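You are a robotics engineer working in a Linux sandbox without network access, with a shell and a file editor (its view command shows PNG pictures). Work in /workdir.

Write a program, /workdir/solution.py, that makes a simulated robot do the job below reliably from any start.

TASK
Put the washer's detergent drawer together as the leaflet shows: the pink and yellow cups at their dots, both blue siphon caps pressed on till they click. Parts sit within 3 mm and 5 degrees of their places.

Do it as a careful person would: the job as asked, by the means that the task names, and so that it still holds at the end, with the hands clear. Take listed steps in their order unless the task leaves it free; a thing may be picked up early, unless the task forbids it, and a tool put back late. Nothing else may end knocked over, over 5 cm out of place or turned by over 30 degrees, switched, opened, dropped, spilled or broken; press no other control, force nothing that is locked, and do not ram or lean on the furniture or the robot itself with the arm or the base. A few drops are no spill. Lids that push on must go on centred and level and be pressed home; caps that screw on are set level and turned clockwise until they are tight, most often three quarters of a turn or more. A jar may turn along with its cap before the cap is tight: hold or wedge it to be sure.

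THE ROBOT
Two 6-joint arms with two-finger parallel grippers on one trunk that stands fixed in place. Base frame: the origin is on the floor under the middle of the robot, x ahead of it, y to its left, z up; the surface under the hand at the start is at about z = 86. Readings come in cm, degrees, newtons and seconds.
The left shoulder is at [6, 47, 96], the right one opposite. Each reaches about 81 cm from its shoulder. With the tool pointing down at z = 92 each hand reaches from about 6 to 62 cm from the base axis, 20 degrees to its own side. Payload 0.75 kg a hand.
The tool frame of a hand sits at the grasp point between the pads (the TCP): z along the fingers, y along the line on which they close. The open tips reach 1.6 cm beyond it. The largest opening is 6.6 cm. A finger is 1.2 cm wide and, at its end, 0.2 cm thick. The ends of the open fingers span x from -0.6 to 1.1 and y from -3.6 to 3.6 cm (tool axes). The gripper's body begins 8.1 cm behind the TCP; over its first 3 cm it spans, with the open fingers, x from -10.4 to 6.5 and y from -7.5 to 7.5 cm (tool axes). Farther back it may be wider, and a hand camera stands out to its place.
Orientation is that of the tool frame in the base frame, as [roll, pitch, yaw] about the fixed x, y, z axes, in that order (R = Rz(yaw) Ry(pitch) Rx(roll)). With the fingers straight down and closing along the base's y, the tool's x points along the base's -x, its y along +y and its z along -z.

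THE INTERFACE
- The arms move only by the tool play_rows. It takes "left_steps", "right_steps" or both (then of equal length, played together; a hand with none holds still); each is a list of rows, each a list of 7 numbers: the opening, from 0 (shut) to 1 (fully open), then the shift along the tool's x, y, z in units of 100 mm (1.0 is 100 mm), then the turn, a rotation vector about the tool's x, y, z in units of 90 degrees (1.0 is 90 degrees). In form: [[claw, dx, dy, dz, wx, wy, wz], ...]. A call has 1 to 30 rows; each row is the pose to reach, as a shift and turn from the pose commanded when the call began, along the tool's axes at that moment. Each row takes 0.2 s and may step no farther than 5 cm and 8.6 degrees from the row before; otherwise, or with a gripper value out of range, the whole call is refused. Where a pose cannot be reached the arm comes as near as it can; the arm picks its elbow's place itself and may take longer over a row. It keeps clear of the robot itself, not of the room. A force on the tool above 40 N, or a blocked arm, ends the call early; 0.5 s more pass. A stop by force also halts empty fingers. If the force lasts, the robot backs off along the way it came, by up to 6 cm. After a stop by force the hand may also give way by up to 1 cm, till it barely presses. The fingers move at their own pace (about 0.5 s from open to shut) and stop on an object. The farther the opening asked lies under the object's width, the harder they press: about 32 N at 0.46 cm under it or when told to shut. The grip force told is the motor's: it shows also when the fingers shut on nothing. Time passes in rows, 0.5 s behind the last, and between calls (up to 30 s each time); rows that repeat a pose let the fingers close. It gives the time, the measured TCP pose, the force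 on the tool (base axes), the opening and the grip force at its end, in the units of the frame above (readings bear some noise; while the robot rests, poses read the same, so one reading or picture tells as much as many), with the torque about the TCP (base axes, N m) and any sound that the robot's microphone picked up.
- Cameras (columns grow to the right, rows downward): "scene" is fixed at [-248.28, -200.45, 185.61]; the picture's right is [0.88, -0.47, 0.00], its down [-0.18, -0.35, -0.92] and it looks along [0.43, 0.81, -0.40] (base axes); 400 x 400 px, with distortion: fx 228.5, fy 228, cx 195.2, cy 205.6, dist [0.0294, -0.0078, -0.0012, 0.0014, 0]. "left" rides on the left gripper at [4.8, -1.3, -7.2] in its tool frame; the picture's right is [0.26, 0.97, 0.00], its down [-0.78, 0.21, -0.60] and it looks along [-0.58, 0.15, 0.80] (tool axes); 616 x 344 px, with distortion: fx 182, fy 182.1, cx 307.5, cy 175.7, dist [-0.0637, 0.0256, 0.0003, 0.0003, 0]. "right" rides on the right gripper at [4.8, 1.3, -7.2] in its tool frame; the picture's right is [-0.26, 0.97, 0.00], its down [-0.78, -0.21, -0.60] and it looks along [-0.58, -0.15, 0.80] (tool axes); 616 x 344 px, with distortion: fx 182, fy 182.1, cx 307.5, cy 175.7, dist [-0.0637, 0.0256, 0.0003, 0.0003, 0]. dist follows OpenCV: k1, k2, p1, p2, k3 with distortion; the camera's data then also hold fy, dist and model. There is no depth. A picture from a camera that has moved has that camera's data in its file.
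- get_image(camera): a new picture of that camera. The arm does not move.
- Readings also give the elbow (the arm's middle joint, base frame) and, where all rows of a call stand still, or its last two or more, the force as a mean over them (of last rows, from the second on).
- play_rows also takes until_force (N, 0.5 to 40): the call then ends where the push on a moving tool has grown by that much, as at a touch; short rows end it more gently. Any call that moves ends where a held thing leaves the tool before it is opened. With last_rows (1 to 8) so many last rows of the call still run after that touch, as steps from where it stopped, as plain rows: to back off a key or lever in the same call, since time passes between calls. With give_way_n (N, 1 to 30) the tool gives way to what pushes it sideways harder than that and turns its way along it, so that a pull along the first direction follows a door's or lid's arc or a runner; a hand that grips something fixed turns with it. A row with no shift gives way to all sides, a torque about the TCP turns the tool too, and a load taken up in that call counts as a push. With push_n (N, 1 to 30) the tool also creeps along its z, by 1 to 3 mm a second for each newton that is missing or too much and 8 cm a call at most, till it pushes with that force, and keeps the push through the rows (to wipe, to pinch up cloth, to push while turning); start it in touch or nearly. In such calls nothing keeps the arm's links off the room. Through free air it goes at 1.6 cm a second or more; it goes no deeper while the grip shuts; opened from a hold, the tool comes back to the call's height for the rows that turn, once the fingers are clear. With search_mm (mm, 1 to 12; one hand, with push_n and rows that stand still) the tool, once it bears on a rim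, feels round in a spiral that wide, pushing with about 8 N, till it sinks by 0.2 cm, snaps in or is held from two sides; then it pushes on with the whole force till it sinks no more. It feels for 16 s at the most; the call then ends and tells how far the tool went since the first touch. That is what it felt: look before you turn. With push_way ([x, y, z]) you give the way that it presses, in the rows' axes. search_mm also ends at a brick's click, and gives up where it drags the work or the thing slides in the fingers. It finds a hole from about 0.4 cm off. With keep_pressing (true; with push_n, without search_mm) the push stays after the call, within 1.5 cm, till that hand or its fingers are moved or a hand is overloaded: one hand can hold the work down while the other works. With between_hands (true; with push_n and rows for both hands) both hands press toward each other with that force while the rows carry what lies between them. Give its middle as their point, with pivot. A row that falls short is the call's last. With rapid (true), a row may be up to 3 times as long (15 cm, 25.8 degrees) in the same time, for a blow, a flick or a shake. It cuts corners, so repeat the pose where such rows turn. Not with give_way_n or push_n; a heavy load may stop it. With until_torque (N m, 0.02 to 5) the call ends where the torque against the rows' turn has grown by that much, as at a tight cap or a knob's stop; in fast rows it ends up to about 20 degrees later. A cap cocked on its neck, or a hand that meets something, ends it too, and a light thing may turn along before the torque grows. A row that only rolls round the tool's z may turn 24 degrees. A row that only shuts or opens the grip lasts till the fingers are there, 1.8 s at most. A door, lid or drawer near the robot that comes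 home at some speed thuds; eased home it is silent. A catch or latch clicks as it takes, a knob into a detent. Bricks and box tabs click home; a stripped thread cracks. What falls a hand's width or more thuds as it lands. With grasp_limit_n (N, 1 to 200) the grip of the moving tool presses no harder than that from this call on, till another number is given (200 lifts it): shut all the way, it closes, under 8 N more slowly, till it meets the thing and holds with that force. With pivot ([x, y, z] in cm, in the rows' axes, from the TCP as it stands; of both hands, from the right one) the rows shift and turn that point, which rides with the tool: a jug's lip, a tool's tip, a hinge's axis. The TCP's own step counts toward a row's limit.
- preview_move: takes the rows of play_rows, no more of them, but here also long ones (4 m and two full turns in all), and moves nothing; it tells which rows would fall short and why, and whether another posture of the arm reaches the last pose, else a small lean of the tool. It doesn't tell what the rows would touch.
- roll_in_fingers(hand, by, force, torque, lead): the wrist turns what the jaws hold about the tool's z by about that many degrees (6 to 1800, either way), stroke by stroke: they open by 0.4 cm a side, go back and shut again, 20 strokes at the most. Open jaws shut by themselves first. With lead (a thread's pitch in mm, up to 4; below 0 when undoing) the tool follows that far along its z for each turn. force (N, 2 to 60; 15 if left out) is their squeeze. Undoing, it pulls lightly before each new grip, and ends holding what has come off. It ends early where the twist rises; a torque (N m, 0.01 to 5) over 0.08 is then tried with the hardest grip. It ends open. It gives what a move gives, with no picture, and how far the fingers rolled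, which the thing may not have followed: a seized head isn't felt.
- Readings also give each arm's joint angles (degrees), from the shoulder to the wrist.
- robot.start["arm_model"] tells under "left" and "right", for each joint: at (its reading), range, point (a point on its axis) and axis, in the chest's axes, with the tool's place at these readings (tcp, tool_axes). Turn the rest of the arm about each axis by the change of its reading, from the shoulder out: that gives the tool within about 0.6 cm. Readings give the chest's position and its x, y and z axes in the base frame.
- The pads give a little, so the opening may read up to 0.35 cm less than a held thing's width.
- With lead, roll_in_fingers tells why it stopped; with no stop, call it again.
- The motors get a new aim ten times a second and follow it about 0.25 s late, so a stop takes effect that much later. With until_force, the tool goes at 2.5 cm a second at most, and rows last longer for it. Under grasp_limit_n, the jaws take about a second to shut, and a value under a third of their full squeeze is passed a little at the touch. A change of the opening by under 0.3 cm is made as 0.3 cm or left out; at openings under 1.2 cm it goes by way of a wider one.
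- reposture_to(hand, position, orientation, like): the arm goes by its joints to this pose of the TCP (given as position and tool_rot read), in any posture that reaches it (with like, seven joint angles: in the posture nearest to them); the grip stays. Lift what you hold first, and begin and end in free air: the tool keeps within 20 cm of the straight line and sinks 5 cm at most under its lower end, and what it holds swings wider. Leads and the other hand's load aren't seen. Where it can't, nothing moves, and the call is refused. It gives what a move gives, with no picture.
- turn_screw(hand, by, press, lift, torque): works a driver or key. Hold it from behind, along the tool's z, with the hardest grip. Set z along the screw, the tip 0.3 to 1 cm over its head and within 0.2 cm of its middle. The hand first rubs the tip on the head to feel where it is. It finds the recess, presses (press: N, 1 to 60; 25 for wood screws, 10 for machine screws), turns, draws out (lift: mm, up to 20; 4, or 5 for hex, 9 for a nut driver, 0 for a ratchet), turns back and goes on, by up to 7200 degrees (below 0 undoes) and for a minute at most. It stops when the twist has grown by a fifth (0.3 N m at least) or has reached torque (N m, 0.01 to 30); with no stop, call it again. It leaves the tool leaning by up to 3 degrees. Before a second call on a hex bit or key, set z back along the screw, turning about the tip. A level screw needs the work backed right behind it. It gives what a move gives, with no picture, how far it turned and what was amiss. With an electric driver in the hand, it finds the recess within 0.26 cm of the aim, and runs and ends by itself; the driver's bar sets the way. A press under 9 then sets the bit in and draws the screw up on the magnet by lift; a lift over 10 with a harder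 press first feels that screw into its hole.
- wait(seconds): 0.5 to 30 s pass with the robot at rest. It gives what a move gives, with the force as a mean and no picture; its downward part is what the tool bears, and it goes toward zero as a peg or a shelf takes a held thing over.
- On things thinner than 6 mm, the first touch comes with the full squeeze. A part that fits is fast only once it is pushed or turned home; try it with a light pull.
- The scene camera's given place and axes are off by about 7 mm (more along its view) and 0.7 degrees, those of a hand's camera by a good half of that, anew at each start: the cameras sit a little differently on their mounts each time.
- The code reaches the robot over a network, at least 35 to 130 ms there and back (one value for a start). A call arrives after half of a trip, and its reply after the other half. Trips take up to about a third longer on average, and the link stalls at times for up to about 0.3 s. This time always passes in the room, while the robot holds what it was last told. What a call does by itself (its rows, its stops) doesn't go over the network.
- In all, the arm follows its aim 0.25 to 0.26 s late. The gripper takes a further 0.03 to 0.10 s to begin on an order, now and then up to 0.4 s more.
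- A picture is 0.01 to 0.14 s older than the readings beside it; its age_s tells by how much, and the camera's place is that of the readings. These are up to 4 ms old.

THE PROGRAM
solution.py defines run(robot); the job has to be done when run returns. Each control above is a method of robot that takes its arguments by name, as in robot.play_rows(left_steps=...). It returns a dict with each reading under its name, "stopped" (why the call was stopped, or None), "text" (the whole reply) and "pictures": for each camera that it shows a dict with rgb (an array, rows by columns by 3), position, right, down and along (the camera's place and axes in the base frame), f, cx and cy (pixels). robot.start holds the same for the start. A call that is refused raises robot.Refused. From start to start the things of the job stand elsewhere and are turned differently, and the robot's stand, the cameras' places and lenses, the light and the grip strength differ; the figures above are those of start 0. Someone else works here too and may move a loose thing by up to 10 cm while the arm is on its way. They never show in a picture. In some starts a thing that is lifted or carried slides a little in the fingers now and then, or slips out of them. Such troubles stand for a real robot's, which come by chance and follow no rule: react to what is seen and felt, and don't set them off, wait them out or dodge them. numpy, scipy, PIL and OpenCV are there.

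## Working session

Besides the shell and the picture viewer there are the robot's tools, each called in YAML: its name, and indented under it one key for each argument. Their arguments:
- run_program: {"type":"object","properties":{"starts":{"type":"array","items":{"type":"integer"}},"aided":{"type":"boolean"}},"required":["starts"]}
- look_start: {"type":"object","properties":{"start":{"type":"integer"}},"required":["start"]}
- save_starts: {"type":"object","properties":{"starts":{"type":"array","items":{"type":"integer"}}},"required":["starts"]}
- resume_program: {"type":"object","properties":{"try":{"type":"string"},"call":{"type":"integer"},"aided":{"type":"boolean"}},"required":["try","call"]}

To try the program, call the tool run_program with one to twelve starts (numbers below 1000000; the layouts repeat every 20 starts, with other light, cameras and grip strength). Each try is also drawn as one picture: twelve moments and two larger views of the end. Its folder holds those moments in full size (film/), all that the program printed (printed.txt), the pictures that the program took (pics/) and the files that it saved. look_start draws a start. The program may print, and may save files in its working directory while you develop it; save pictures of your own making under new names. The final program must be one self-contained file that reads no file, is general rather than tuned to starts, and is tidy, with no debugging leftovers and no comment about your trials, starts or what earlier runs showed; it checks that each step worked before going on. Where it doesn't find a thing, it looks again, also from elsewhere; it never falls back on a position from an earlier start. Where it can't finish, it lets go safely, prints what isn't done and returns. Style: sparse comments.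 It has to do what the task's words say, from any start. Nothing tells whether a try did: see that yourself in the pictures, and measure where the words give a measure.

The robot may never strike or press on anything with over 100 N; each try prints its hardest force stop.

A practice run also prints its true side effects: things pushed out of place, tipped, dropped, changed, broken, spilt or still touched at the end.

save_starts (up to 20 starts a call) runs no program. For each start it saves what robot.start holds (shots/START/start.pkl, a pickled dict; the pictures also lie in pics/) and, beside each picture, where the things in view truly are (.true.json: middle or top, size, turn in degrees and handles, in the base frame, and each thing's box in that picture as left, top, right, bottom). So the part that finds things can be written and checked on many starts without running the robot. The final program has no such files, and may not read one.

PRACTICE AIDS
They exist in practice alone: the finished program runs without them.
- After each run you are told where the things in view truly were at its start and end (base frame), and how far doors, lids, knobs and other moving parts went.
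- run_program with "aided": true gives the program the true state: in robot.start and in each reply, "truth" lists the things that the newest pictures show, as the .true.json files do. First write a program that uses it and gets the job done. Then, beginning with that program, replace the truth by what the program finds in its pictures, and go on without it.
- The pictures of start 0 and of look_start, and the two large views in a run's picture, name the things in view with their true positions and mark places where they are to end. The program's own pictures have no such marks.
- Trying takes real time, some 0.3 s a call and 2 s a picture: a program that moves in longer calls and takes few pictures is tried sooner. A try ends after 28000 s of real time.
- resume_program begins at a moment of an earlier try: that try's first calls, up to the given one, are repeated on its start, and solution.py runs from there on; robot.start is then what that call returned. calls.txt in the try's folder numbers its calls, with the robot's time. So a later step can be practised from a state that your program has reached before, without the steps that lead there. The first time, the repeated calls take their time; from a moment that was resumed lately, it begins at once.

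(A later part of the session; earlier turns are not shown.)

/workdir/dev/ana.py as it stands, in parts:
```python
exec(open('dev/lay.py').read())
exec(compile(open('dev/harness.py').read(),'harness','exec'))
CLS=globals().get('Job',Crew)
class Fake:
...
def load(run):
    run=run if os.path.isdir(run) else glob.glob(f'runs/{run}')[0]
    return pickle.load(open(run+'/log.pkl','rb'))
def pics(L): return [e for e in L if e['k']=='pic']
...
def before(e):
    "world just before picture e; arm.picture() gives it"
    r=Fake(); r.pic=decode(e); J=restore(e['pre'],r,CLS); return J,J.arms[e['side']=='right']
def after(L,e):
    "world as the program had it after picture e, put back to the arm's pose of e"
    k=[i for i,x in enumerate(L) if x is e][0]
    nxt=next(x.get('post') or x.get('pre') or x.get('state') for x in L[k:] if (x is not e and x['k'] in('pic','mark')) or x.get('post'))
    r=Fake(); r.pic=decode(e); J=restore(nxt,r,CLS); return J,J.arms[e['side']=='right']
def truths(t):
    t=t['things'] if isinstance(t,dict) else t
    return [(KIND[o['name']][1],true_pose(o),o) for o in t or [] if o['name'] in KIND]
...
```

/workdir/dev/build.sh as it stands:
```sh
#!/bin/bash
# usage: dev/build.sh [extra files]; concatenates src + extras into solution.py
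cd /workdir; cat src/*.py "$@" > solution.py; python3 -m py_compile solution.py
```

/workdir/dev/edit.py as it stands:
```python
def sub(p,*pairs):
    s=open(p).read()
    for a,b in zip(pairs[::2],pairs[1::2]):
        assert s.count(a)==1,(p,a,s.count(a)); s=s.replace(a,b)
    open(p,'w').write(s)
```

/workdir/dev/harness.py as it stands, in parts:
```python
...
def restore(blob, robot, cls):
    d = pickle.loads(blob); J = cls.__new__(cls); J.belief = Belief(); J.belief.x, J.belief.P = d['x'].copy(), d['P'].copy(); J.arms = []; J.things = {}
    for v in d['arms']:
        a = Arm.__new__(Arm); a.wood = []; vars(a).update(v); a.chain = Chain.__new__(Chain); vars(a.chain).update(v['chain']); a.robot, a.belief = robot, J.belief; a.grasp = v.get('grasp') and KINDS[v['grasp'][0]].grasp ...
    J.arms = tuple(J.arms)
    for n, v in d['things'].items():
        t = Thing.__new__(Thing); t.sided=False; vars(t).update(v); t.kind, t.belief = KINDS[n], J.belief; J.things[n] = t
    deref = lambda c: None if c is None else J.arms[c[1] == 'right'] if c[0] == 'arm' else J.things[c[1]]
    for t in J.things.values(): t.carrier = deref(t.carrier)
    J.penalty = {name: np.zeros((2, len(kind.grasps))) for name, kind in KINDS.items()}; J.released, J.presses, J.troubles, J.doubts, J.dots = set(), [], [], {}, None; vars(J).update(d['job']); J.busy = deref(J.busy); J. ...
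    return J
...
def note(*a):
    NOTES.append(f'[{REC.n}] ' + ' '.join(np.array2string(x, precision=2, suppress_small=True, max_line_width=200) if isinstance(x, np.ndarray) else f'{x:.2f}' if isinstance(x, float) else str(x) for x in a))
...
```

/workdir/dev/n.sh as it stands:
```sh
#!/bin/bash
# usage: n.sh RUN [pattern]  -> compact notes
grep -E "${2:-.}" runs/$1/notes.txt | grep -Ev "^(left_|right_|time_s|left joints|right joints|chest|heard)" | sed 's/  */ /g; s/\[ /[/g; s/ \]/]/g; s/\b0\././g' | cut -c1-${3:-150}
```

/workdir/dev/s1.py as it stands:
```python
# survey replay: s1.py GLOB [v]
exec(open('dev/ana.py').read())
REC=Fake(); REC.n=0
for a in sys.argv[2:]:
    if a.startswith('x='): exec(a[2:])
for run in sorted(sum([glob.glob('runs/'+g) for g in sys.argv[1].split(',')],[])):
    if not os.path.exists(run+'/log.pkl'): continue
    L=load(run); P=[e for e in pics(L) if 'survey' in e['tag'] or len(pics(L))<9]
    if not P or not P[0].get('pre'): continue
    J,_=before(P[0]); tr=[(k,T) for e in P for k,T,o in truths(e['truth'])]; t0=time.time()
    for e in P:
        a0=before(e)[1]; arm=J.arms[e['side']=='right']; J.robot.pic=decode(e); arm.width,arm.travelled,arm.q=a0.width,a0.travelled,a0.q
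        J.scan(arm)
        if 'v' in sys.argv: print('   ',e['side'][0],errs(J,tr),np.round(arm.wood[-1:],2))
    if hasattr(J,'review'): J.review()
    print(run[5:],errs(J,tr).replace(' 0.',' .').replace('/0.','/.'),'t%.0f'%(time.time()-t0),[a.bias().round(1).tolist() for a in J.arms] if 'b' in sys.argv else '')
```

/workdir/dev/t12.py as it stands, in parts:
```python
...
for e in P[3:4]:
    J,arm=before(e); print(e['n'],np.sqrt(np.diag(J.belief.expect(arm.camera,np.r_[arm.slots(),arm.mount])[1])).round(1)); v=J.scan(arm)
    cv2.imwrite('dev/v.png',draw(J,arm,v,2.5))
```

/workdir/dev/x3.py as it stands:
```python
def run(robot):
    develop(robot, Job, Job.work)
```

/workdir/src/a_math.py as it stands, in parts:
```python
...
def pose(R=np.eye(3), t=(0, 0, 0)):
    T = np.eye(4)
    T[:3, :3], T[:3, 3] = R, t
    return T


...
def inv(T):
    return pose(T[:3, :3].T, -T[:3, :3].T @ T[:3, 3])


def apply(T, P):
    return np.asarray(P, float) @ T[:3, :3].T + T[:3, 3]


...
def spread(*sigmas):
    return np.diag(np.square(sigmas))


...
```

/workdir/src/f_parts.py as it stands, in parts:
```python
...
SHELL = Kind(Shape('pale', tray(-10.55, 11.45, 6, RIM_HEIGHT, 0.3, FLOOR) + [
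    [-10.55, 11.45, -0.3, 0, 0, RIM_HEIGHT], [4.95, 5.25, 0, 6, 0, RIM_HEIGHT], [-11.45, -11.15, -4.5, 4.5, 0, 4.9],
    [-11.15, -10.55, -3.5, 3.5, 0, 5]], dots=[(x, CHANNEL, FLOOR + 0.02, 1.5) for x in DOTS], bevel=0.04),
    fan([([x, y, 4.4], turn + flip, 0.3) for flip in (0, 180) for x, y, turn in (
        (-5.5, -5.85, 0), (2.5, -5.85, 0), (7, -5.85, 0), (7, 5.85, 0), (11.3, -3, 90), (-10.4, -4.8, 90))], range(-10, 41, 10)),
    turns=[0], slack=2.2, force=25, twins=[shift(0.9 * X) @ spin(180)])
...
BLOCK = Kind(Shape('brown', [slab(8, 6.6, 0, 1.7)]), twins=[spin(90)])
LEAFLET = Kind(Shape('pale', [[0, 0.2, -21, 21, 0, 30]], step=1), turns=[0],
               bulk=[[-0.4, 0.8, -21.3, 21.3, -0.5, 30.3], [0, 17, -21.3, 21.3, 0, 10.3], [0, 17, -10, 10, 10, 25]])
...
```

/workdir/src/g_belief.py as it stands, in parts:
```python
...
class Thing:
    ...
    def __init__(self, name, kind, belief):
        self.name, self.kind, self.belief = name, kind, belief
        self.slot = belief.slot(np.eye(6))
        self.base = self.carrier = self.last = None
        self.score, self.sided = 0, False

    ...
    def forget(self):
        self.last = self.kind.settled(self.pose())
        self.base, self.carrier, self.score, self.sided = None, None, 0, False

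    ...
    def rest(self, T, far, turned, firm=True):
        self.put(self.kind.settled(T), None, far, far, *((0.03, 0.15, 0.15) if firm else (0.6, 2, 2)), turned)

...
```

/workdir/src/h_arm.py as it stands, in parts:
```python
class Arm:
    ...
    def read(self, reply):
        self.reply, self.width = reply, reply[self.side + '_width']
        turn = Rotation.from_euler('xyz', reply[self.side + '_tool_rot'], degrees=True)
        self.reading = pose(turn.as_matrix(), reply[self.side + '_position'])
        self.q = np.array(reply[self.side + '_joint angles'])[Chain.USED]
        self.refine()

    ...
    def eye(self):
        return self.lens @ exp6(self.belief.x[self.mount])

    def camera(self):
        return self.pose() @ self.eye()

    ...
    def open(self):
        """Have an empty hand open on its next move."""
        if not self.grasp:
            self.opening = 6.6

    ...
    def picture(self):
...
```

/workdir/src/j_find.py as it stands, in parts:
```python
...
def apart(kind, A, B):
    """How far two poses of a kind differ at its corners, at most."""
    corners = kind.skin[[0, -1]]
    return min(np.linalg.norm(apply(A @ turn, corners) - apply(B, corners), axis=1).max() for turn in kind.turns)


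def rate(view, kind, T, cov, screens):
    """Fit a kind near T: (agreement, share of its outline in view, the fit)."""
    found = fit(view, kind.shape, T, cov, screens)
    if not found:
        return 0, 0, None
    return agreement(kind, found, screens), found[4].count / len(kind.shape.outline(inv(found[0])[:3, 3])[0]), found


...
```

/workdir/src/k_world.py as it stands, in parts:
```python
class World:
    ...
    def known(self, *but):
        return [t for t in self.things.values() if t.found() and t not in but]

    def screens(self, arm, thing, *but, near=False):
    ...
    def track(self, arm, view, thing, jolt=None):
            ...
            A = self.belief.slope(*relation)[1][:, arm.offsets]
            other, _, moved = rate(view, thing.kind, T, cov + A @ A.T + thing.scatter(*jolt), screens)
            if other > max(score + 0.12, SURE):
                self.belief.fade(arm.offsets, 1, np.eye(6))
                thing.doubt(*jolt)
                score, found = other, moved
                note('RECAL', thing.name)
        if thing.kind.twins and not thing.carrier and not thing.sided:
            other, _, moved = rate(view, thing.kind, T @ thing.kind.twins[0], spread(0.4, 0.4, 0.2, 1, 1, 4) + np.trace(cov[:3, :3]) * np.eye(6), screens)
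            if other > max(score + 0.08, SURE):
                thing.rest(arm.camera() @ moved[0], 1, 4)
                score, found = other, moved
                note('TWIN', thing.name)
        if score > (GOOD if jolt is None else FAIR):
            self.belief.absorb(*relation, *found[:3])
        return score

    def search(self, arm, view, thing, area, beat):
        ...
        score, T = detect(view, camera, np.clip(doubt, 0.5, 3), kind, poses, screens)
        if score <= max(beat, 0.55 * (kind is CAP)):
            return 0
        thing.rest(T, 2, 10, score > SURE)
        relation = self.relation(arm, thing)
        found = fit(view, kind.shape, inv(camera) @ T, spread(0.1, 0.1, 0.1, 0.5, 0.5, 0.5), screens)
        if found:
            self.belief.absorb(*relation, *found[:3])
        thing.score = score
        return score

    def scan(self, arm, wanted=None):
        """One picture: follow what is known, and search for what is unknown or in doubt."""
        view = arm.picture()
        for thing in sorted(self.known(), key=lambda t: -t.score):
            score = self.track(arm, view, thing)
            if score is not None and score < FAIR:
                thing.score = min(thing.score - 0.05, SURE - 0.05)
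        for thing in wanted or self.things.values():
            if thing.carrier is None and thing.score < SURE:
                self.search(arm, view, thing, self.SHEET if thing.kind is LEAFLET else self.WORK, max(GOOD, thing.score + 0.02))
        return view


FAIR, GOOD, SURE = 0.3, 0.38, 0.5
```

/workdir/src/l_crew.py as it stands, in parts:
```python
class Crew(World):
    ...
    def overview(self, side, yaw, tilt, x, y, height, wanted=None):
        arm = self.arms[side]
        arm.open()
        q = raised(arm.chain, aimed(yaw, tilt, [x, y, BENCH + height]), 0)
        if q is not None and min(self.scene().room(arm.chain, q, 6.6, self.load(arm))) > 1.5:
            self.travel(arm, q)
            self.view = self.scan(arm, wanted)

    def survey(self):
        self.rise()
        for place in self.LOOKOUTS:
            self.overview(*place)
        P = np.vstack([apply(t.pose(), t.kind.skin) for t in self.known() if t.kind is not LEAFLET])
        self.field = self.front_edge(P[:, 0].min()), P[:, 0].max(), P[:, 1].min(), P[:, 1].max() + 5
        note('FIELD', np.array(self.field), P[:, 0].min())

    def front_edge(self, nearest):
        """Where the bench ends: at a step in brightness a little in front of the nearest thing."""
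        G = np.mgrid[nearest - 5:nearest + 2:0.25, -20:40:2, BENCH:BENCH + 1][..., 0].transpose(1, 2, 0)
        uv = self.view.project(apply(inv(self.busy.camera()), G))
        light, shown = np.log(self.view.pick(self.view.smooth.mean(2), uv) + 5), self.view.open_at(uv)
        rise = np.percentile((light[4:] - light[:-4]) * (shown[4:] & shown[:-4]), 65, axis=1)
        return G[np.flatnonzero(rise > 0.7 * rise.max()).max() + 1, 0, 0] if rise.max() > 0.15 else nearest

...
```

```bash
cd /workdir; export OMP_NUM_THREADS=1; timeout 570 python3 dev/p4.py all | sed 's/\b0\././g'
```

```text
 0 |pi l0.4/0 |ye l0.4/0 |ca [ca l4 -55] l0.0/0 |ca [ca l4 55] l0.0/0 |co [sh l0 35,8,87] r4.8/15 |ga r2.4/25 |st [sh l0 36,5,87] r7.0/40 |pa r0.3/5 t35
 1 |pi l0.4/0 |ye l0.4/0 |ca [ca l4 -55] l0.0/0 |ca [ca l4 -55] l0.0/0 |co l1.9/20 |ga l0.1/5 |st l0.5/10 |pa l2.2/15 t28
 2 |pi l1.0/15 |ye l2.0/20 |ca [ca l4 -55] l0.6/10 |ca [ca l7 65] l1.1/20 |co [co r4 -20] l1.5/20 |ga l3.4/35 |st [sh l1 45,4,-6] l7.0/45 |pa r1.2/20 t44
 3 |pi l0.4/0 |ye l0.5/5 |ca [ca l4 60] l0.0/0 |ca [ca r0 -90] [ca l4 -55] l0.1/0 |co [co r0 0] l0.1/0 |ga l3.6/35 |st r5.1/40 |pa l3.3/15 t71
 4 |pi l1.7/20 |ye [sh l0 50,25,-29] l0.4/0 |ca [ca l4 -55] l0.0/0 |ca l0.7/20 |co [co r2 30] l0.1/0 |ga [sh l1 47,4,-7] r2.4/30 |st [sh l1 45,14,-65] r6.1/45 |pa l5.9/40 t38
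 5 |pi l0.4/0 |ye l0.5/5 |ca l0.0/0 |ca [ca l4 -55] l0.1/0 |co [sh l1 41,8,39] r4.0/25 |ga l1.2/20 |st l2.7/30 |pa r0.6/10 t18
 6 |pi l0.7/10 |ye l2.1/20 |ca [ca r0 -90] [ca l4 -55] l0.3/10 |ca [ca r5 -55] l1.0/20 |co [co r0 10] l1.4/20 |ga l5.4/45 |st r3.8/35 |pa [pa r0 -5] l0.8/15 t73
 7 |pi l1.7/10 |ye l0.5/5 |ca [ca l4 -55] l0.7/10 |ca [ca r5 -55] l0.1/0 |co r5.4/30 |ga l1.9/25 |st l3.3/35 |pa r1.3/20 t19
 8 |pi l0.5/5 |ye l1.0/15 |ca [ca r4 50] l0.2/10 |ca [ca r4 -55] l0.5/10 |co [sh l0 32,7,-95] r5.3/25 |ga r1.7/25 |st r0.2/5 |pa l6.2/40 t26
 9 |pi l0.5/5 |ye l0.9/10 |ca [ca l4 -55] l0.1/0 |ca [ca r0 -90] [ca r4 50] l0.4/10 |co [co r0 0] l0.6/10 |ga l2.5/30 |st r2.5/25 |pa [sh l0 35,5,5] r0.4/5 t78
10 |pi l0.4/0 |ye l0.6/5 |ca [ca l4 55] l0.0/0 |ca [ca r0 90e] [ca l4 -55] l0.2/10 |co [sh l0 33,8,-96] [co r2 -20] l2.0/25 |ga l1.6/25 |st r0.5/5 |pa l5.3/40 t54
11 |pi l0.4/0 |ye l0.6/5 |ca [ca l4 55] l0.0/0 |ca [ca l4 -55] l0.2/10 |co [sh l0 45,17,-67] l10.1/50 |ga l0.7/15 |st l1.8/25 |pa l5.1/40 t38
12 |pi l0.6/5 |ye l1.1/15 |ca [ca l0 90e] [ca l4 -55] l0.2/10 |ca [ca l4 50] l0.8/20 |co [co r1 10] l0.8/15 |ga l3.7/35 |st r6.2/45 |pa [pa r1 15] l0.4/5 t55
13 |pi l0.7/10 |ye l1.1/15 |ca [ca l4 55] l0.2/10 |ca [ca r4 50] l0.6/10 |co [sh l0 32,4,-95] r2.6/25 |ga r0.9/15 |st r0.2/5 |pa [sh l1 38,6,14] r0.4/10 t29
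14 |pi l1.3/15 |ye [sh l0 45,5,-98] l2.1/20 |ca [ca r1 110] [ca l4 -55] l0.5/10 |ca [ca r1 90e] [ca l4 -55] l1.1/20 |co [sh l1 41,1,161] r1.9/10 |ga r2.0/30 |st r0.3/10 |pa r3.5/35 t108
15 |pi l0.4/0 |ye l0.5/5 |ca l0.0/0 |ca [ca r0 -90] [ca r4 50] l0.1/0 |co [sh l1 38,6,38] r6.6/25 |ga r2.5/20 |st l5.6/45 |pa r0.2/0 t61
16 |pi l0.4/0 |ye l0.4/0 |ca l0.0/0 |ca [ca l7 -55] l0.1/0 |co [sh l0 32,8,-84] [co r2 -20] l2.3/25 |ga r2.7/20 |st r0.7/15 |pa l4.5/40 t20
17 |pi l0.5/5 |ye l0.9/10 |ca [ca l4 65] l0.1/0 |ca [ca r0 -90] [ca l4 50] l0.4/10 |co [co r0 10] l0.6/10 |ga l2.7/30 |st l5.2/40 |pa [pa r0 -5] l0.0/5 t72
18 |pi l0.5/0 |ye l0.9/10 |ca l0.0/0 |ca [ca l8 65] l0.3/10 |co [pa r3 20] [co r1 20] l4.5/35 |ga l0.8/15 |st l2.7/30 |pa l0.1/5 t47
19 |pi l0.8/10 |ye l1.9/20 |ca [ca l0 90e] [ca l4 -55] l0.3/10 |ca [ca l5 -55] l1.1/20 |co [sh l4 47,15,46] r7.7/50 |ga l2.9/25 |st l3.4/35 |pa l4.5/35 t75
```

```bash
cd /workdir; export OMP_NUM_THREADS=1; cat > dev/g2.py <<'E'
exec(open('dev/ana.py').read())
REC=Fake(); REC.n=0
for run in sys.argv[1:]:
    L=load(run); wood={'left':[],'right':[]}; out={}
    for e in pics(L):
        J,A=before(e); A.wood=wood[e['side']]; v=A.picture()
        if not('overview' in e['tag'] or 'take/' in e['tag'] or 'read_dots' in e['tag']): continue
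        J,a2=after(L,e); a2.q=A.q; tr=truths(e['truth'])
        for t in J.known():
            if t.carrier or not t.kind.twins or t.kind is BLOCK or t.kind is SHELL and e['n']>25: continue
            if 'take/' in e['tag'] and t.name not in e['scores']: continue
            c=[T for k,T,o in tr if k is t.kind]
            if not c: continue
            T=inv(a2.camera())@t.pose(); scr=J.screens(a2,t,near=True); cov=spread(.4,.4,.2,1,1,4)
            if apart(t.kind,t.pose(),c[0])>apart(t.kind,t.pose()@t.kind.twins[0],c[0]): T=T@t.kind.twins[0]
            s,sh,_=rate(v,t.kind,T,cov,scr); o,_,_=rate(v,t.kind,T@t.kind.twins[0],cov,scr)
            if max(s,o)>.38 and sh>.15: out.setdefault(t.name[:3],[]).append(f"{round(100*(s-o))}{'*' if 'take/' in e['tag'] else ''}")
    print(run[9:],*[f"{k}: {' '.join(x[:9])} |" for k,x in out.items()])
E
(python3 dev/g2.py 016_start{2,4,7,8,9,10} > /tmp/a.txt & python3 dev/g2.py 016_start{11,12} 015_start{0,1,3,6} > /tmp/b.txt; wait); cat /tmp/a.txt /tmp/b.txt
```

```text
2 pin: 20 17 22 22 19 16 30* 26* 28* | yel: 20 17 16 20 32 23 29 30* 29* | pan: 25 25 26 30 21 13 14 12 13 | she: 9 5 6 8 14 28 |
4 pin: 19 28 18 20 17 14 25* 23* 17* | yel: 18 7 18 20 26 15 0 29* 29* | pan: 8 4 31 21 29 20 29 26* 49* | she: 4 2 11 8 10 23 |
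7 yel: 16 21 25 15 30* 28* 38* | she: 6 6 8 8 0 30 | pan: 17 23 17 8 4* 26* 13* 7* 6* | pin: 12 17 18 0 9 32* 32* 36* |
8 yel: 19 21 31 18 27* 24* 22* | she: 14 1 16 11 15 10 22 | pan: 21 20 17 14 -6 27 12* 27* 11* | pin: 23 3 22 1 27* 32* 33* |
9 yel: 17 31 33 23 32* 30* 27* | she: 12 8 22 13 18 12 27 | pan: 22 25 18 21 -13 23* 24* 15* 28* | pin: 33 21 6 31* 30* 27* |
10 pin: 22 12 13 28 15 0 34* 25* 28* | yel: 28 1 14 8 22 12 28* 28* 22* | she: 6 9 15 9 11 9 22 | pan: 21 24 21 18 -10 16 |
11 pin: 14 14 25 22 15 5 32* 22* 23* | yel: 19 19 30 33 25 18 28* 28* 18* | she: 5 9 11 10 11 13 23 | pan: 19 22 14 18 14 -1 |
12 pin: -5 6 15 23 25 1 31* 30* 25* | yel: 17 18 27 32 25 16 31* 29* 24* | pan: 26 27 25 24 18 14 19* 2* 3* | she: 15 16 5 10 17 26 |
0 pin: 16 5 13 21 16 0 16* 22* 15* | yel: 27 20 24 33 24 8 31* 29* 35* | she: 4 7 10 4 7 5 25 | pan: 31 26 24 23 22 0 |
1 yel: 0 17 37 20 20 23 36* 32* 30* | she: 10 14 15 15 11 13 15 | pan: 22 22 22 10 5 15 -8 23* 8* | pin: 7 20 15 19 0 32* 12* 28* |
3 yel: 17 19 -4 32 20 26 -1 23 28 | she: 7 11 15 10 11 23 | pan: 21 21 25 17 15 18 18 12 20 | pin: 17 6 20 8 10* -2* -4* |
6 pin: 13 9 16 16 3 14 27* 25* 15* | yel: 19 0 26 17 14 19 13 21* 16* | she: 7 12 13 6 8 15 20 | pan: 21 20 17 19 16 |
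```

```bash
cd /workdir; export OMP_NUM_THREADS=1; cat > /tmp/e4.py <<'E'
exec(open('dev/edit.py').read())
sub('src/k_world.py',"""            other, _, moved = rate(view, thing.kind, T @ thing.kind.twins[0], spread(0.4, 0.4, 0.2, 1, 1, 4) + np.trace(cov[:3, :3]) * np.eye(6), screens)
            if other > max(score + 0.08, SURE):
                thing.rest(arm.camera() @ moved[0], 1, 4)
                score, found = other, moved
                note('TWIN', thing.name)
""","""            A = block_diag(*[thing.kind.twins[0][:3, :3]] * 2)
            other, _, moved = rate(view, thing.kind, T @ thing.kind.twins[0], A.T @ cov @ A + spread(0.3, 0.3, 0, 0, 0, 3), screens)
            thing.lead = min(0.4, thing.lead + (score - other) * (max(score, other) > GOOD))
            if thing.lead < -0.05 and other > max(score, GOOD):
                thing.rest(arm.camera() @ moved[0], 1, 4)
                score, found, thing.lead = other, moved, 0
                note('TWIN', thing.name)
""",
"thing.score = min(thing.score - 0.05, SURE - 0.05)","thing.score, thing.lead = min(thing.score - 0.05, SURE - 0.05), thing.lead / 2",
"max(GOOD, thing.score + 0.02))","max(GOOD, thing.score + 0.02 + max(0, thing.lead) / 2))",
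"        thing.score = score\n","        thing.score, thing.lead = score, 0.05\n")
sub('src/g_belief.py',"self.score, self.sided = 0, False","self.score, self.lead, self.sided = 0, 0, False  # lead: evidence against its look-alike pose",
"self.base, self.carrier, self.score, self.sided = None, None, 0, False","self.base, self.carrier, self.score, self.lead, self.sided = None, None, 0, 0, False")
sub('dev/harness.py',"t.sided=False;","t.sided=False; t.lead=0;")
sub('dev/s1.py',"    if hasattr(J,'review'): J.review()\n","    J.view,J.busy=v,arm; x0=min(apply(t.pose(),t.kind.skin)[:,0].min() for t in J.known() if t.kind is not LEAFLET); print('x0 %.1f edge %.1f'%(x0,J.front_edge(x0)),end=' ')\n","        J.scan(arm)\n","        v=J.scan(arm)\n")
E
python3 /tmp/e4.py; (python3 dev/s1.py '015*,014*' > /tmp/a.txt 2>&1 &  python3 dev/s1.py '016*' > /tmp/b.txt 2>&1; wait); cat /tmp/a.txt /tmp/b.txt | sed 's/\b0\././g; s/_start//' | cut -c1-200
```

```text
x0 35.0 edge 33.0 01419  pin .61/.9 yel .63/.6 cap1 .97/.4 cap2 .85/.6 gat .59/.4 blo .73/.4 str .64/.4 lea .82/.5 she .55/.6 pan .60/.4 cov .80/.6 t20 
x0 22.8 edge 22.3 0145  pin .60/1.7 yel .65/1.3 cap1 .87/1.2 cap2 .86/1.3 gat .55/1.0 blo .71/1.1 str .69/.9 lea .45/5.7 she .55/1.5 pan .71/.8 cov .83/.7 t13 
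x0 30.2 edge 28.2 0150  pin .51/.7 yel .62/.5 cap1 .97/.2 cap2 .83/.1 gat .55/.3 blo .79/.3 str .66/.4 lea .84/.9 she .53/.7 pan .45/.4 cov .75/.6 t12 
x0 21.4 edge 22.4 0151  pin .59/.5 yel .58/.5 cap1 .93/.7 cap2 .92/.7 gat .58/.7 blo .68/.8 str .63/.7 lea .83/1.1 she .54/.5 pan .74/.7 cov .77/.8 t11 
x0 34.0 edge 33.5 0152  pin .61/.3 yel .58/.3 cap1 .82/.3 cap2 .82/.3 gat .51/.3 blo .75/.2 str .54/.4 lea .81/.3 she .52/.4 pan .61/.3 cov .74/.1 t14 
x0 21.6 edge 21.4 0153  pin .56/2.5 yel .52/2.3 cap1 .86/1.9 cap2 .83/2.0 gat .58/1.8 blo .73/1.8 str .66/1.7 lea .84/1.8 she .46/2.5 pan .70/2.0 cov .78/2.0 t23 
x0 34.9 edge 33.4 0154  pin .60/1.4 yel .62/.9 cap1 .80/.7 cap2 .70/.5 gat .62/.3 blo .66/.3 str .52/.2 lea .80/.8 she .49/1.3 pan .59/.4 cov .79/.2 t21 
x0 30.0 edge 27.8 0156  pin .47/.4 yel .55/.3 cap1 .87/.4 cap2 .83/.4 gat .56/.4 blo .67/.4 str .48/.6 lea .81/.3 she .50/.4 pan .59/.4 cov .67/.4 t12 
x0 26.4 edge 22.6 01610  pin .58/.4 yel .64/.4 cap1 .96/.4 cap2 .84/.4 gat .61/.4 blo .62/.5 str .61/.4 lea .65/.4 she .50/.4 pan .67/.4 cov .77/.4 t9 
x0 27.1 edge 27.6 01611  pin .62/.8 yel .61/.8 cap1 .89/.8 cap2 .82/1.0 gat .51/.9 blo .68/.9 str .58/1.0 lea .83/1.2 she .52/1.0 pan .63/1.0 cov .75/1.2 t9 
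x0 31.5 edge 27.8 01612  pin .60/1.6 yel .58/1.4 cap1 .86/1.2 cap2 .80/1.0 gat .62/.9 blo .74/1.1 str .45/1.0 lea .82/1.1 she .50/1.1 pan .58/1.0 cov .74/1.0 t12 
x0 34.1 edge 33.6 0162  pin .62/.5 yel .57/.5 cap1 .82/.3 cap2 .81/.3 gat .50/.3 blo .74/.2 str .57/.2 lea .79/.3 she .54/.5 pan .59/.4 cov .76/.2 t15 
x0 34.8 edge 33.3 0164  pin .61/1.4 yel .62/1.0 cap1 .84/.7 cap2 .68/.5 gat .56/.3 blo .67/.4 str .56/.3 lea .80/.9 she .50/1.5 pan .56/.4 cov .80/.3 t21 
x0 24.9 edge 22.9 0167  pin .59/.6 yel .57/.3 cap1 .82/.4 cap2 .82/.3 gat .47/.4 blo .57/.3 str .65/.3 lea .72/.4 she .47/1.0 pan .60/.2 cov .68/.3 t23 
x0 24.3 edge 22.3 0168  pin .60/1.0 yel .73/1.1 cap1 .86/1.3 cap2 .83/1.3 gat .52/1.3 blo .55/1.5 str .53/1.4 lea .73/1.5 she .55/1.4 pan .70/1.3 cov .77/1.5 t10 
x0 23.2 edge 22.2 0169  pin .72/1.4 yel .71/1.3 cap1 .86/1.4 cap2 .85/1.4 gat .58/1.4 blo .69/1.4 str .61/1.4 lea .89/1.4 she .59/1.5 pan .73/1.4 cov .72/1.4 t10 
```

```bash
cd /workdir; export OMP_NUM_THREADS=1; cat > /tmp/e5.py <<'E'
exec(open('dev/edit.py').read())
sub('src/l_crew.py',"""        note('FIELD', np.array(self.field), P[:, 0].min())
""","""        note('FIELD', np.array(self.field), P[:, 0].min())
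        if self.things['leaflet'].score < SURE:
            self.overview(1, -15, 25, 20, -35, 35, [self.things['leaflet']])
""")
E
python3 /tmp/e5.py; dev/build.sh dev/harness.py dev/x3.py; python3 -m pyflakes solution.py 2>/dev/null | head
```

```text
(no output)
```

run_program:
  starts: [22,29,31,33]
  aided: true

```text
start 22: the program ran to its end; ended at 619 s after 427 calls; force stops 0; side effects: none; picture: runs/017_start22/film.png
truly, at the start (base frame, cm): detergent drawer shell middle [52.3, 13.3, 88.6], turned -91.0 degrees; softener cup middle [39.0, 27.0, 87.7], turned 128.0 degrees; bleach cup middle [39.0, 10.6, 87.7], turned -90.0 degrees; liquid gate middle [39.2, -9.6, 89.4], turned -85.0 degrees; strainer plate middle [39.6, -14.2, 89.4], turned -85.0 degrees; cup cover middle [56.6, -8.8, 87.2], turned -89.0 degrees; front panel middle [48.4, -11.1, 89.5], turned -8.0 degrees; siphon cap middle [35.5, 1.9, 86.9], turned -120.0 degrees; detergent drawer leaflet middle [48.4, -43.7, 99.3], turned -90.0 degrees; drying block middle [39.4, -11.9, 86.8], turned -85.0 degrees
truly, at the end (base frame, cm): detergent drawer shell middle [44.6, 5.8, 88.6], turned -2.0 degrees; strainer plate middle [53.9, 8.3, 89.3], turned -2.0 degrees; cup cover middle [42.1, 8.8, 91.7], turned -2.0 degrees; front panel middle [32.8, 6.2, 89.5], turned -2.0 degrees; detergent drawer leaflet middle [48.4, -43.7, 99.3], turned -90.0 degrees
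truly, parts that move: top middle right bench drawer slides from 0 (shut) to 368 (open) mm: 0 at the start, 0 to 0 on the way, 0 at the end; top middle left bench drawer slides from 0 (shut) to 368 (open) mm: 0 at the start, 0 to 0 on the way, 0 at the end; brush head turns from 0 (shut) to 360 (open) degrees: -0 at the start, -0 to -0 on the way, -0 at the end; thermometer button slides from 0 (shut) to 4 (open) mm: -0 at the start, -0 to -0 on the way, -0 at the end; toothbrush button slides from 0 (shut) to 4 (open) mm: -0 at the start, -0 to -0 on the way, -0 at the end; top right bench drawer slides from 0 (shut) to 368 (open) mm: 0 at the start, 0 to 0 on the way, 0 at the end; next dose button slides from 0 (shut) to 4 (open) mm: -0 at the start, -0 to -0 on the way, -0 at the end
The cap 2 was pressed, but not heard to click.
All parts are fitted.

start 29: the program ran to its end; ended at 617 s after 433 calls; force stops 0; side effects: none; picture: runs/017_start29/film.png
truly, at the start (base frame, cm): detergent drawer shell middle [43.2, 9.5, 88.6], turned -99.0 degrees; softener cup middle [28.0, 23.3, 87.7], turned -139.0 degrees; bleach cup middle [28.1, 12.1, 87.7], turned -83.0 degrees; liquid gate middle [30.8, -12.5, 89.4], turned -78.0 degrees; strainer plate middle [31.8, -17.0, 89.4], turned -78.0 degrees; cup cover middle [45.7, -12.5, 87.2], turned -90.0 degrees; front panel middle [39.7, -13.1, 89.5], turned 0.0 degrees; siphon cap middle [30.2, 1.7, 86.9], turned -108.0 degrees; siphon cap middle [29.9, -5.1, 86.9], turned 129.0 degrees; drying block middle [31.3, -14.7, 86.8], turned -78.0 degrees; detergent drawer leaflet middle [38.4, -43.7, 99.3], turned -90.0 degrees; battery tester middle [57.0, -1.0, 87.9], turned -90.0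 degrees; denture middle [58.8, 12.2, 86.7], turned -75.0 degrees; bath thermometer middle [55.0, 30.6, 86.8], turned -90.0 degrees; brush head middle [68.8, 20.0, 107.5], turned to -0.0 degrees (shut 0.0, open 360.0); wet hairbrush middle [56.0, -30.1, 87.6], turned -84.0 degrees
truly, at the end (base frame, cm): detergent drawer shell middle [43.6, 8.0, 88.6], turned -100.0 degrees; softener cup middle [47.5, 13.6, 88.1], turned -100.0 degrees; bleach cup middle [46.2, 6.6, 88.1], turned -100.0 degrees; liquid gate middle [40.8, 10.1, 89.4], turned -100.0 degrees; strainer plate middle [44.8, -1.6, 89.3], turned 81.0 degrees; cup cover middle [46.9, 10.1, 91.7], turned -100.0 degrees; front panel middle [45.6, 19.6, 89.5], turned -100.0 degrees; siphon cap middle [46.2, 6.6, 89.0], turned 175.0 degrees; siphon cap middle [47.5, 13.6, 89.0], turned 123.0 degrees; detergent drawer leaflet middle [38.4, -43.7, 99.3], turned -90.0 degrees; drying block middle [31.4, -14.8, 86.8], turned -77.0 degrees; water jug middle [58.6, 45.2, 94.0], turned -150.0 degrees; thermometer button middle [55.0, 26.2, 87.9], slid to -0.0 (shut 0.0, open 0.4); bath thermometer middle [55.0, 30.6, 86.8], turned -90.0 degrees; wet hairbrush middle [56.0, -30.1, 87.6], turned -84.0 degrees
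truly, parts that move: brush head turns from 0 (shut) to 360 (open) degrees: -0 at the start, -0 to -0 on the way, -0 at the end; top middle right bench drawer slides from 0 (shut) to 368 (open) mm: 0 at the start, 0 to 0 on the way, 0 at the end; thermometer button slides from 0 (shut) to 4 (open) mm: -0 at the start, -0 to -0 on the way, -0 at the end; toothbrush button slides from 0 (shut) to 4 (open) mm: -0 at the start, -0 to -0 on the way, -0 at the end; top right bench drawer slides from 0 (shut) to 368 (open) mm: 0 at the start, 0 to 0 on the way, 0 at the end
All parts are fitted.

start 31: the program ran to its end; ended at 521 s after 362 calls; force stops 0; side effects: none; picture: runs/017_start31/film.png
truly, at the start (base frame, cm): detergent drawer shell middle [49.0, 20.0, 88.6], turned -90.0 degrees; softener cup middle [36.0, 27.1, 87.7], turned -81.0 degrees; bleach cup middle [36.8, 19.0, 87.7], turned -110.0 degrees; liquid gate middle [36.1, -1.5, 89.4], turned -86.0 degrees; strainer plate middle [36.5, -6.1, 89.4], turned -86.0 degrees; cup cover middle [50.3, -7.7, 87.2], turned -90.0 degrees; front panel middle [43.1, -8.9, 89.5], turned -1.0 degrees; siphon cap middle [41.0, 3.6, 86.9], turned -18.0 degrees; siphon cap middle [29.3, 12.4, 86.9], turned -122.0 degrees; drying block middle [36.3, -3.8, 86.8], turned -86.0 degrees; bath thermometer middle [60.0, 35.6, 86.8], turned -90.0 degrees; detergent drawer leaflet middle [42.7, -39.0, 99.3], turned -90.0 degrees; denture middle [63.8, 17.2, 86.7], turned -75.0 degrees; brush head middle [73.8, 25.0, 107.5], turned to -0.0 degrees (shut 0.0, open 360.0); battery tester middle [62.0, 4.0, 87.9], turned -90.0 degrees; top middle right bench drawer middle [49.0, 13.4, 71.1],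 slid to 0.0 (shut 0.0, open 36.8)
truly, at the end (base frame, cm): detergent drawer shell middle [43.8, 18.8, 88.6], turned -60.0 degrees; softener cup middle [43.3, 25.5, 88.1], turned -60.0 degrees; strainer plate middle [31.6, 17.6, 86.5], turned -31.0 degrees; cup cover middle [45.1, 22.4, 91.7], turned -60.0 degrees; front panel middle [43.1, -8.9, 89.5], turned -1.0 degrees; siphon cap middle [43.3, 25.5, 89.0], turned -144.0 degrees; detergent drawer leaflet middle [42.7, -39.0, 99.3], turned -90.0 degrees
truly, parts that move: brush head turns from 0 (shut) to 360 (open) degrees: -0 at the start, -0 to -0 on the way, -0 at the end; top middle right bench drawer slides from 0 (shut) to 368 (open) mm: 0 at the start, 0 to 0 on the way, 0 at the end; toothbrush button slides from 0 (shut) to 4 (open) mm: -0 at the start, -0 to -0 on the way, -0 at the end; thermometer button slides from 0 (shut) to 4 (open) mm: -0 at the start, -0 to -0 on the way, -0 at the end; top right bench drawer slides from 0 (shut) to 368 (open) mm: 0 at the start, 0 to 0 on the way, 0 at the end
Not done: strainer, panel. Last trouble: a pose is out of reach.

start 33: the program ran to its end; ended at 1582 s after 826 calls; force stops 0; side effects: wd front on the floor; picture: runs/017_start33/film.png
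truly, at the start (base frame, cm): detergent drawer shell middle [43.8, 8.4, 88.6], turned -94.0 degrees; softener cup middle [39.6, 24.5, 87.7], turned 80.0 degrees; bleach cup middle [31.3, 11.8, 87.7], turned -99.0 degrees; liquid gate middle [29.5, -19.0, 89.4], turned -95.0 degrees; strainer plate middle [29.1, -23.6, 89.4], turned -95.0 degrees; cup cover middle [45.6, -15.5, 87.2], turned -81.0 degrees; front panel middle [36.5, -17.1, 89.5], turned 6.0 degrees; siphon cap middle [32.3, 5.4, 86.9], turned -11.0 degrees; siphon cap middle [30.2, -10.2, 86.9], turned -59.0 degrees; drying block middle [29.3, -21.3, 86.8], turned -95.0 degrees; denture middle [58.8, 7.2, 86.7], turned -75.0 degrees; bath thermometer middle [55.0, 25.6, 86.8], turned -90.0 degrees; battery tester middle [57.0, -6.0, 87.9], turned -90.0 degrees; detergent drawer leaflet middle [38.5, -48.8, 99.3], turned -90.0 degrees; top middle right bench drawer middle [44.0, 3.4, 71.1], slid to 0.0 (shut 0.0, open 36.8); brush head middle [68.8, 15.0, 107.5], turned to -0.0 degrees (shut 0.0, open 360.0)
truly, at the end (base frame, cm): detergent drawer shell middle [42.7, 17.8, 88.6], turned 96.0 degrees; softener cup middle [40.5, 11.4, 88.1], turned -84.0 degrees; bleach cup middle [39.8, 18.4, 88.1], turned -84.0 degrees; liquid gate middle [45.8, 16.6, 89.3], turned 96.0 degrees; strainer plate middle [38.9, 26.8, 89.3], turned 96.0 degrees; cup cover middle [40.0, 14.8, 91.7], turned 96.0 degrees; front panel middle [-1.8, 51.4, 1.2], turned 70.0 degrees; siphon cap middle [39.8, 18.4, 89.0], turned 29.0 degrees; detergent drawer leaflet middle [38.5, -48.8, 99.3], turned -90.0 degrees; drying block middle [29.3, -21.5, 86.8], turned -95.0 degrees; water jug middle [59.8, 39.1, 94.0], turned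 -131.0 degrees; bath thermometer middle [55.0, 25.6, 86.8], turned -90.0 degrees
truly, parts that move: top middle right bench drawer slides from 0 (shut) to 368 (open) mm: 0 at the start, 0 to 0 on the way, 0 at the end; brush head turns from 0 (shut) to 360 (open) degrees: -0 at the start, -0 to -0 on the way, -0 at the end; thermometer button slides from 0 (shut) to 4 (open) mm: -0 at the start, -0 to -0 on the way, -0 at the end; toothbrush button slides from 0 (shut) to 4 (open) mm: -0 at the start, -0 to -0 on the way, -0 at the end; top right bench drawer slides from 0 (shut) to 368 (open) mm: 0 at the start, 0 to 0 on the way, 0 at the end; top middle left bench drawer slides from 0 (shut) to 368 (open) mm: 0 at the start, 0 to 0 on the way, -0 at the end
Not done: panel. Last trouble: the shell is not where it was.
```

```bash
cd /workdir; export OMP_NUM_THREADS=1; for s in 22 29; do echo == $s; dev/n.sh 017_start$s "TROUBLE|LOCATE|REPLY|press|TWIN|RECAL|TURNED|real|SITS cap" 100; done; echo == 31;  dev/n.sh 017_start31 "TROUBLE|LOCATE|REPLY|PLAN|TWIN|RECAL|TURNED|real" 100 | awk -F'[][]' '$2>270' | head -30
```

```text
== 22
[25] TROUBLE the pink is not where it was
[28] LOCATE pink 0 .65
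[138] RECAL pink
[147] RECAL pink
[160] SITS cap 1 .72 [-.14 .07 .15 1.95 2.35 -.25]
[160] press left .62 15.00
[162] look ['press', 'expect'] shell .52 [.13 -.05 .04 .08 -.12 -.09]
[163] look ['advance', 'press'] cap 1 .79 [-.01 .07 .17 2.87 .17 -.12]
[166] pressed 17 [.39 -.27 -.01] 16.80
[167] REPLY None ['heard: snap']
[167] pressed 30 [.97 -.59 -.09] 31.90
[171] look ['advance', 'press'] shell .51 [.39 .74 .02 .19 .06 -1.1] cap 1 .71 [.44 .82 -.04 .15 .22
[173] SITS cap 1 .75 [-.06 .02 .13 2.88 .42 -.43]
[217] SITS cap 2 .76 [-.21 -.02 .15 .64 -.61 -.37]
[217] press left 1.53 20.00
[219] look ['press', 'expect'] shell .56 [.03 -.01 .06 .01 .04 -.03]
[220] look ['advance', 'press'] cap 2 .73 [-. .03 .07 3.47 .3 -.28]
[223] pressed 17 [.49 -.44 .1] 14.60
[224] pressed 30 [1.13 -.93 .06] 29.30
[225] pressed 30 [1.23 -1.01 .05] 32.10
[229] look ['advance', 'press'] shell .56 [.78 1.11 .07 .11 .02 .36] cap 2 .63 [.81 1.09 .12 -.2 .06
[231] SITS cap 2 .65 [-.02 .02 .18 3.03 .25 -.73]
[231] press left 1.89 25.00
[233] look ['press', 'expect'] shell .56 [.02 . .03 .06 .07 -.]
[234] look ['advance', 'press'] cap 2 .69 [.05 -.02 .02 .14 .17 -.01]
[237] pressed 17 [.53 -.37 .1] 16.20
[238] pressed 30 [1.17 -.86 .08] 28.50
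[239] pressed 30 [1.25 -.9 .06] 31.20
[243] look ['advance', 'press'] shell .52 [.88 1.16 -.05 .25 -.23 .29] cap 2 .75 [.84 1.15 -.03 .28 
[245] SITS cap 2 .77 [-.01 -.02 .03 .2 .32 .09]
[245] press left 2.39 25.00
[247] look ['press', 'expect'] shell .56 [-.07 -.09 .13 -.12 .16 .2]
[248] look ['advance', 'press'] cap 2 .68 [.06 -.02 .02 .11 .16 .01]
[251] pressed 17 [.34 -.37 .11] 16.30
[252] pressed 30 [.95 -.81 .09] 28.90
[253] pressed 30 [1.09 -.91 .07] 31.00
[257] look ['advance', 'press'] shell .53 [.77 1.15 .02 .02 .15 -.15] cap 2 .74 [.77 1.15 .03 .13 .2
[259] SITS cap 2 .74 [.02 -.02 .03 .3 .29 .01]
[375] TURNED strainer
[375] TROUBLE a pose is out of reach
[379] TURNED strainer
[427] real 646.31 cpu 104.65 sim 619.30
== 29
[119] SITS cap 1 .79 [-.07 .01 .04 -1.63 2. -1.25]
[119] press left .00 .00
[121] look ['press', 'expect'] shell .58 [.02 .09 .07 -.07 -.43 .02]
[122] look ['advance', 'press'] cap 1 .71 [-.11 -.08 .01 .11 -.19 .06]
[125] pressed 17 [.18 -.21 -.01] 17.10
[126] REPLY None ['heard: snap']
[126] pressed 30 [.45 -.37 -.1] 31.40
[130] look ['advance', 'press'] shell .52 [.03 .58 .11 .25 -.19 -.23] cap 1 .72 [-. .62 .09 .17 -.25
[132] SITS cap 1 .69 [-.06 -.02 .01 -. -.28 -.04]
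[194] SITS cap 2 .80 [.17 -.03 .05 1.54 -2.94 -.5]
[194] press left .34 10.00
[196] look ['press', 'expect'] shell .54 [-.02 -.05 -.01 -.08 -.11 .04]
[197] look ['advance', 'press'] cap 2 .87 [-.08 .01 .25 2.97 .18 .17]
[200] pressed 17 [.14 -.22 -.2] 17.90
[201] REPLY None ['heard: snap']
[201] pressed 30 [.56 -.67 -.28] 31.80
[205] look ['advance', 'press'] shell .57 [.5 .67 -.04 -.05 -.08 -.19] cap 2 .79 [.44 .63 -.08 .2 -.
[207] SITS cap 2 .83 [-.06 -.05 .28 3.27 .16 1.1]
[399] TROUBLE the grip on the panel missed
[433] real 658.24 cpu 103.39 sim 616.50
== 31
[292] TURNED strainer
[292] TROUBLE a pose is out of reach
[293] PLAN strainer strainer 5.54 left 25 2.80 None
[296] TROUBLE a pose is out of reach
[296] PLAN strainer strainer 10.54 left 25 2.80 None
[299] TROUBLE a pose is out of reach
[299] PLAN strainer strainer 15.54 left 25 2.80 None
[302] TROUBLE a pose is out of reach
[302] PLAN strainer strainer 20.54 left 25 2.80 None
[305] TROUBLE a pose is out of reach
[305] PLAN strainer strainer 25.54 left 25 2.80 None
[308] TROUBLE a pose is out of reach
[308] PLAN strainer strainer 30.54 left 25 2.80 None
[311] TROUBLE a pose is out of reach
[311] PLAN strainer strainer 35.54 left 25 2.80 None
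[314] TROUBLE a pose is out of reach
[314] PLAN strainer strainer 40.54 left 25 2.80 None
[317] TROUBLE a pose is out of reach
[317] PLAN strainer strainer 45.54 left 25 2.80 None
[320] TROUBLE a pose is out of reach
[320] PLAN strainer strainer 50.54 left 25 2.80 None
[323] TROUBLE a pose is out of reach
[323] PLAN strainer strainer 55.54 left 25 2.80 None
[326] TROUBLE a pose is out of reach
[326] PLAN strainer strainer 60.54 left 25 2.80 None
[329] TROUBLE a pose is out of reach
[329] PLAN strainer strainer 65.54 left 25 2.80 None
[332] TROUBLE a pose is out of reach
[332] PLAN strainer strainer 70.54 left 25 2.80 None
[335] TROUBLE a pose is out of reach
```

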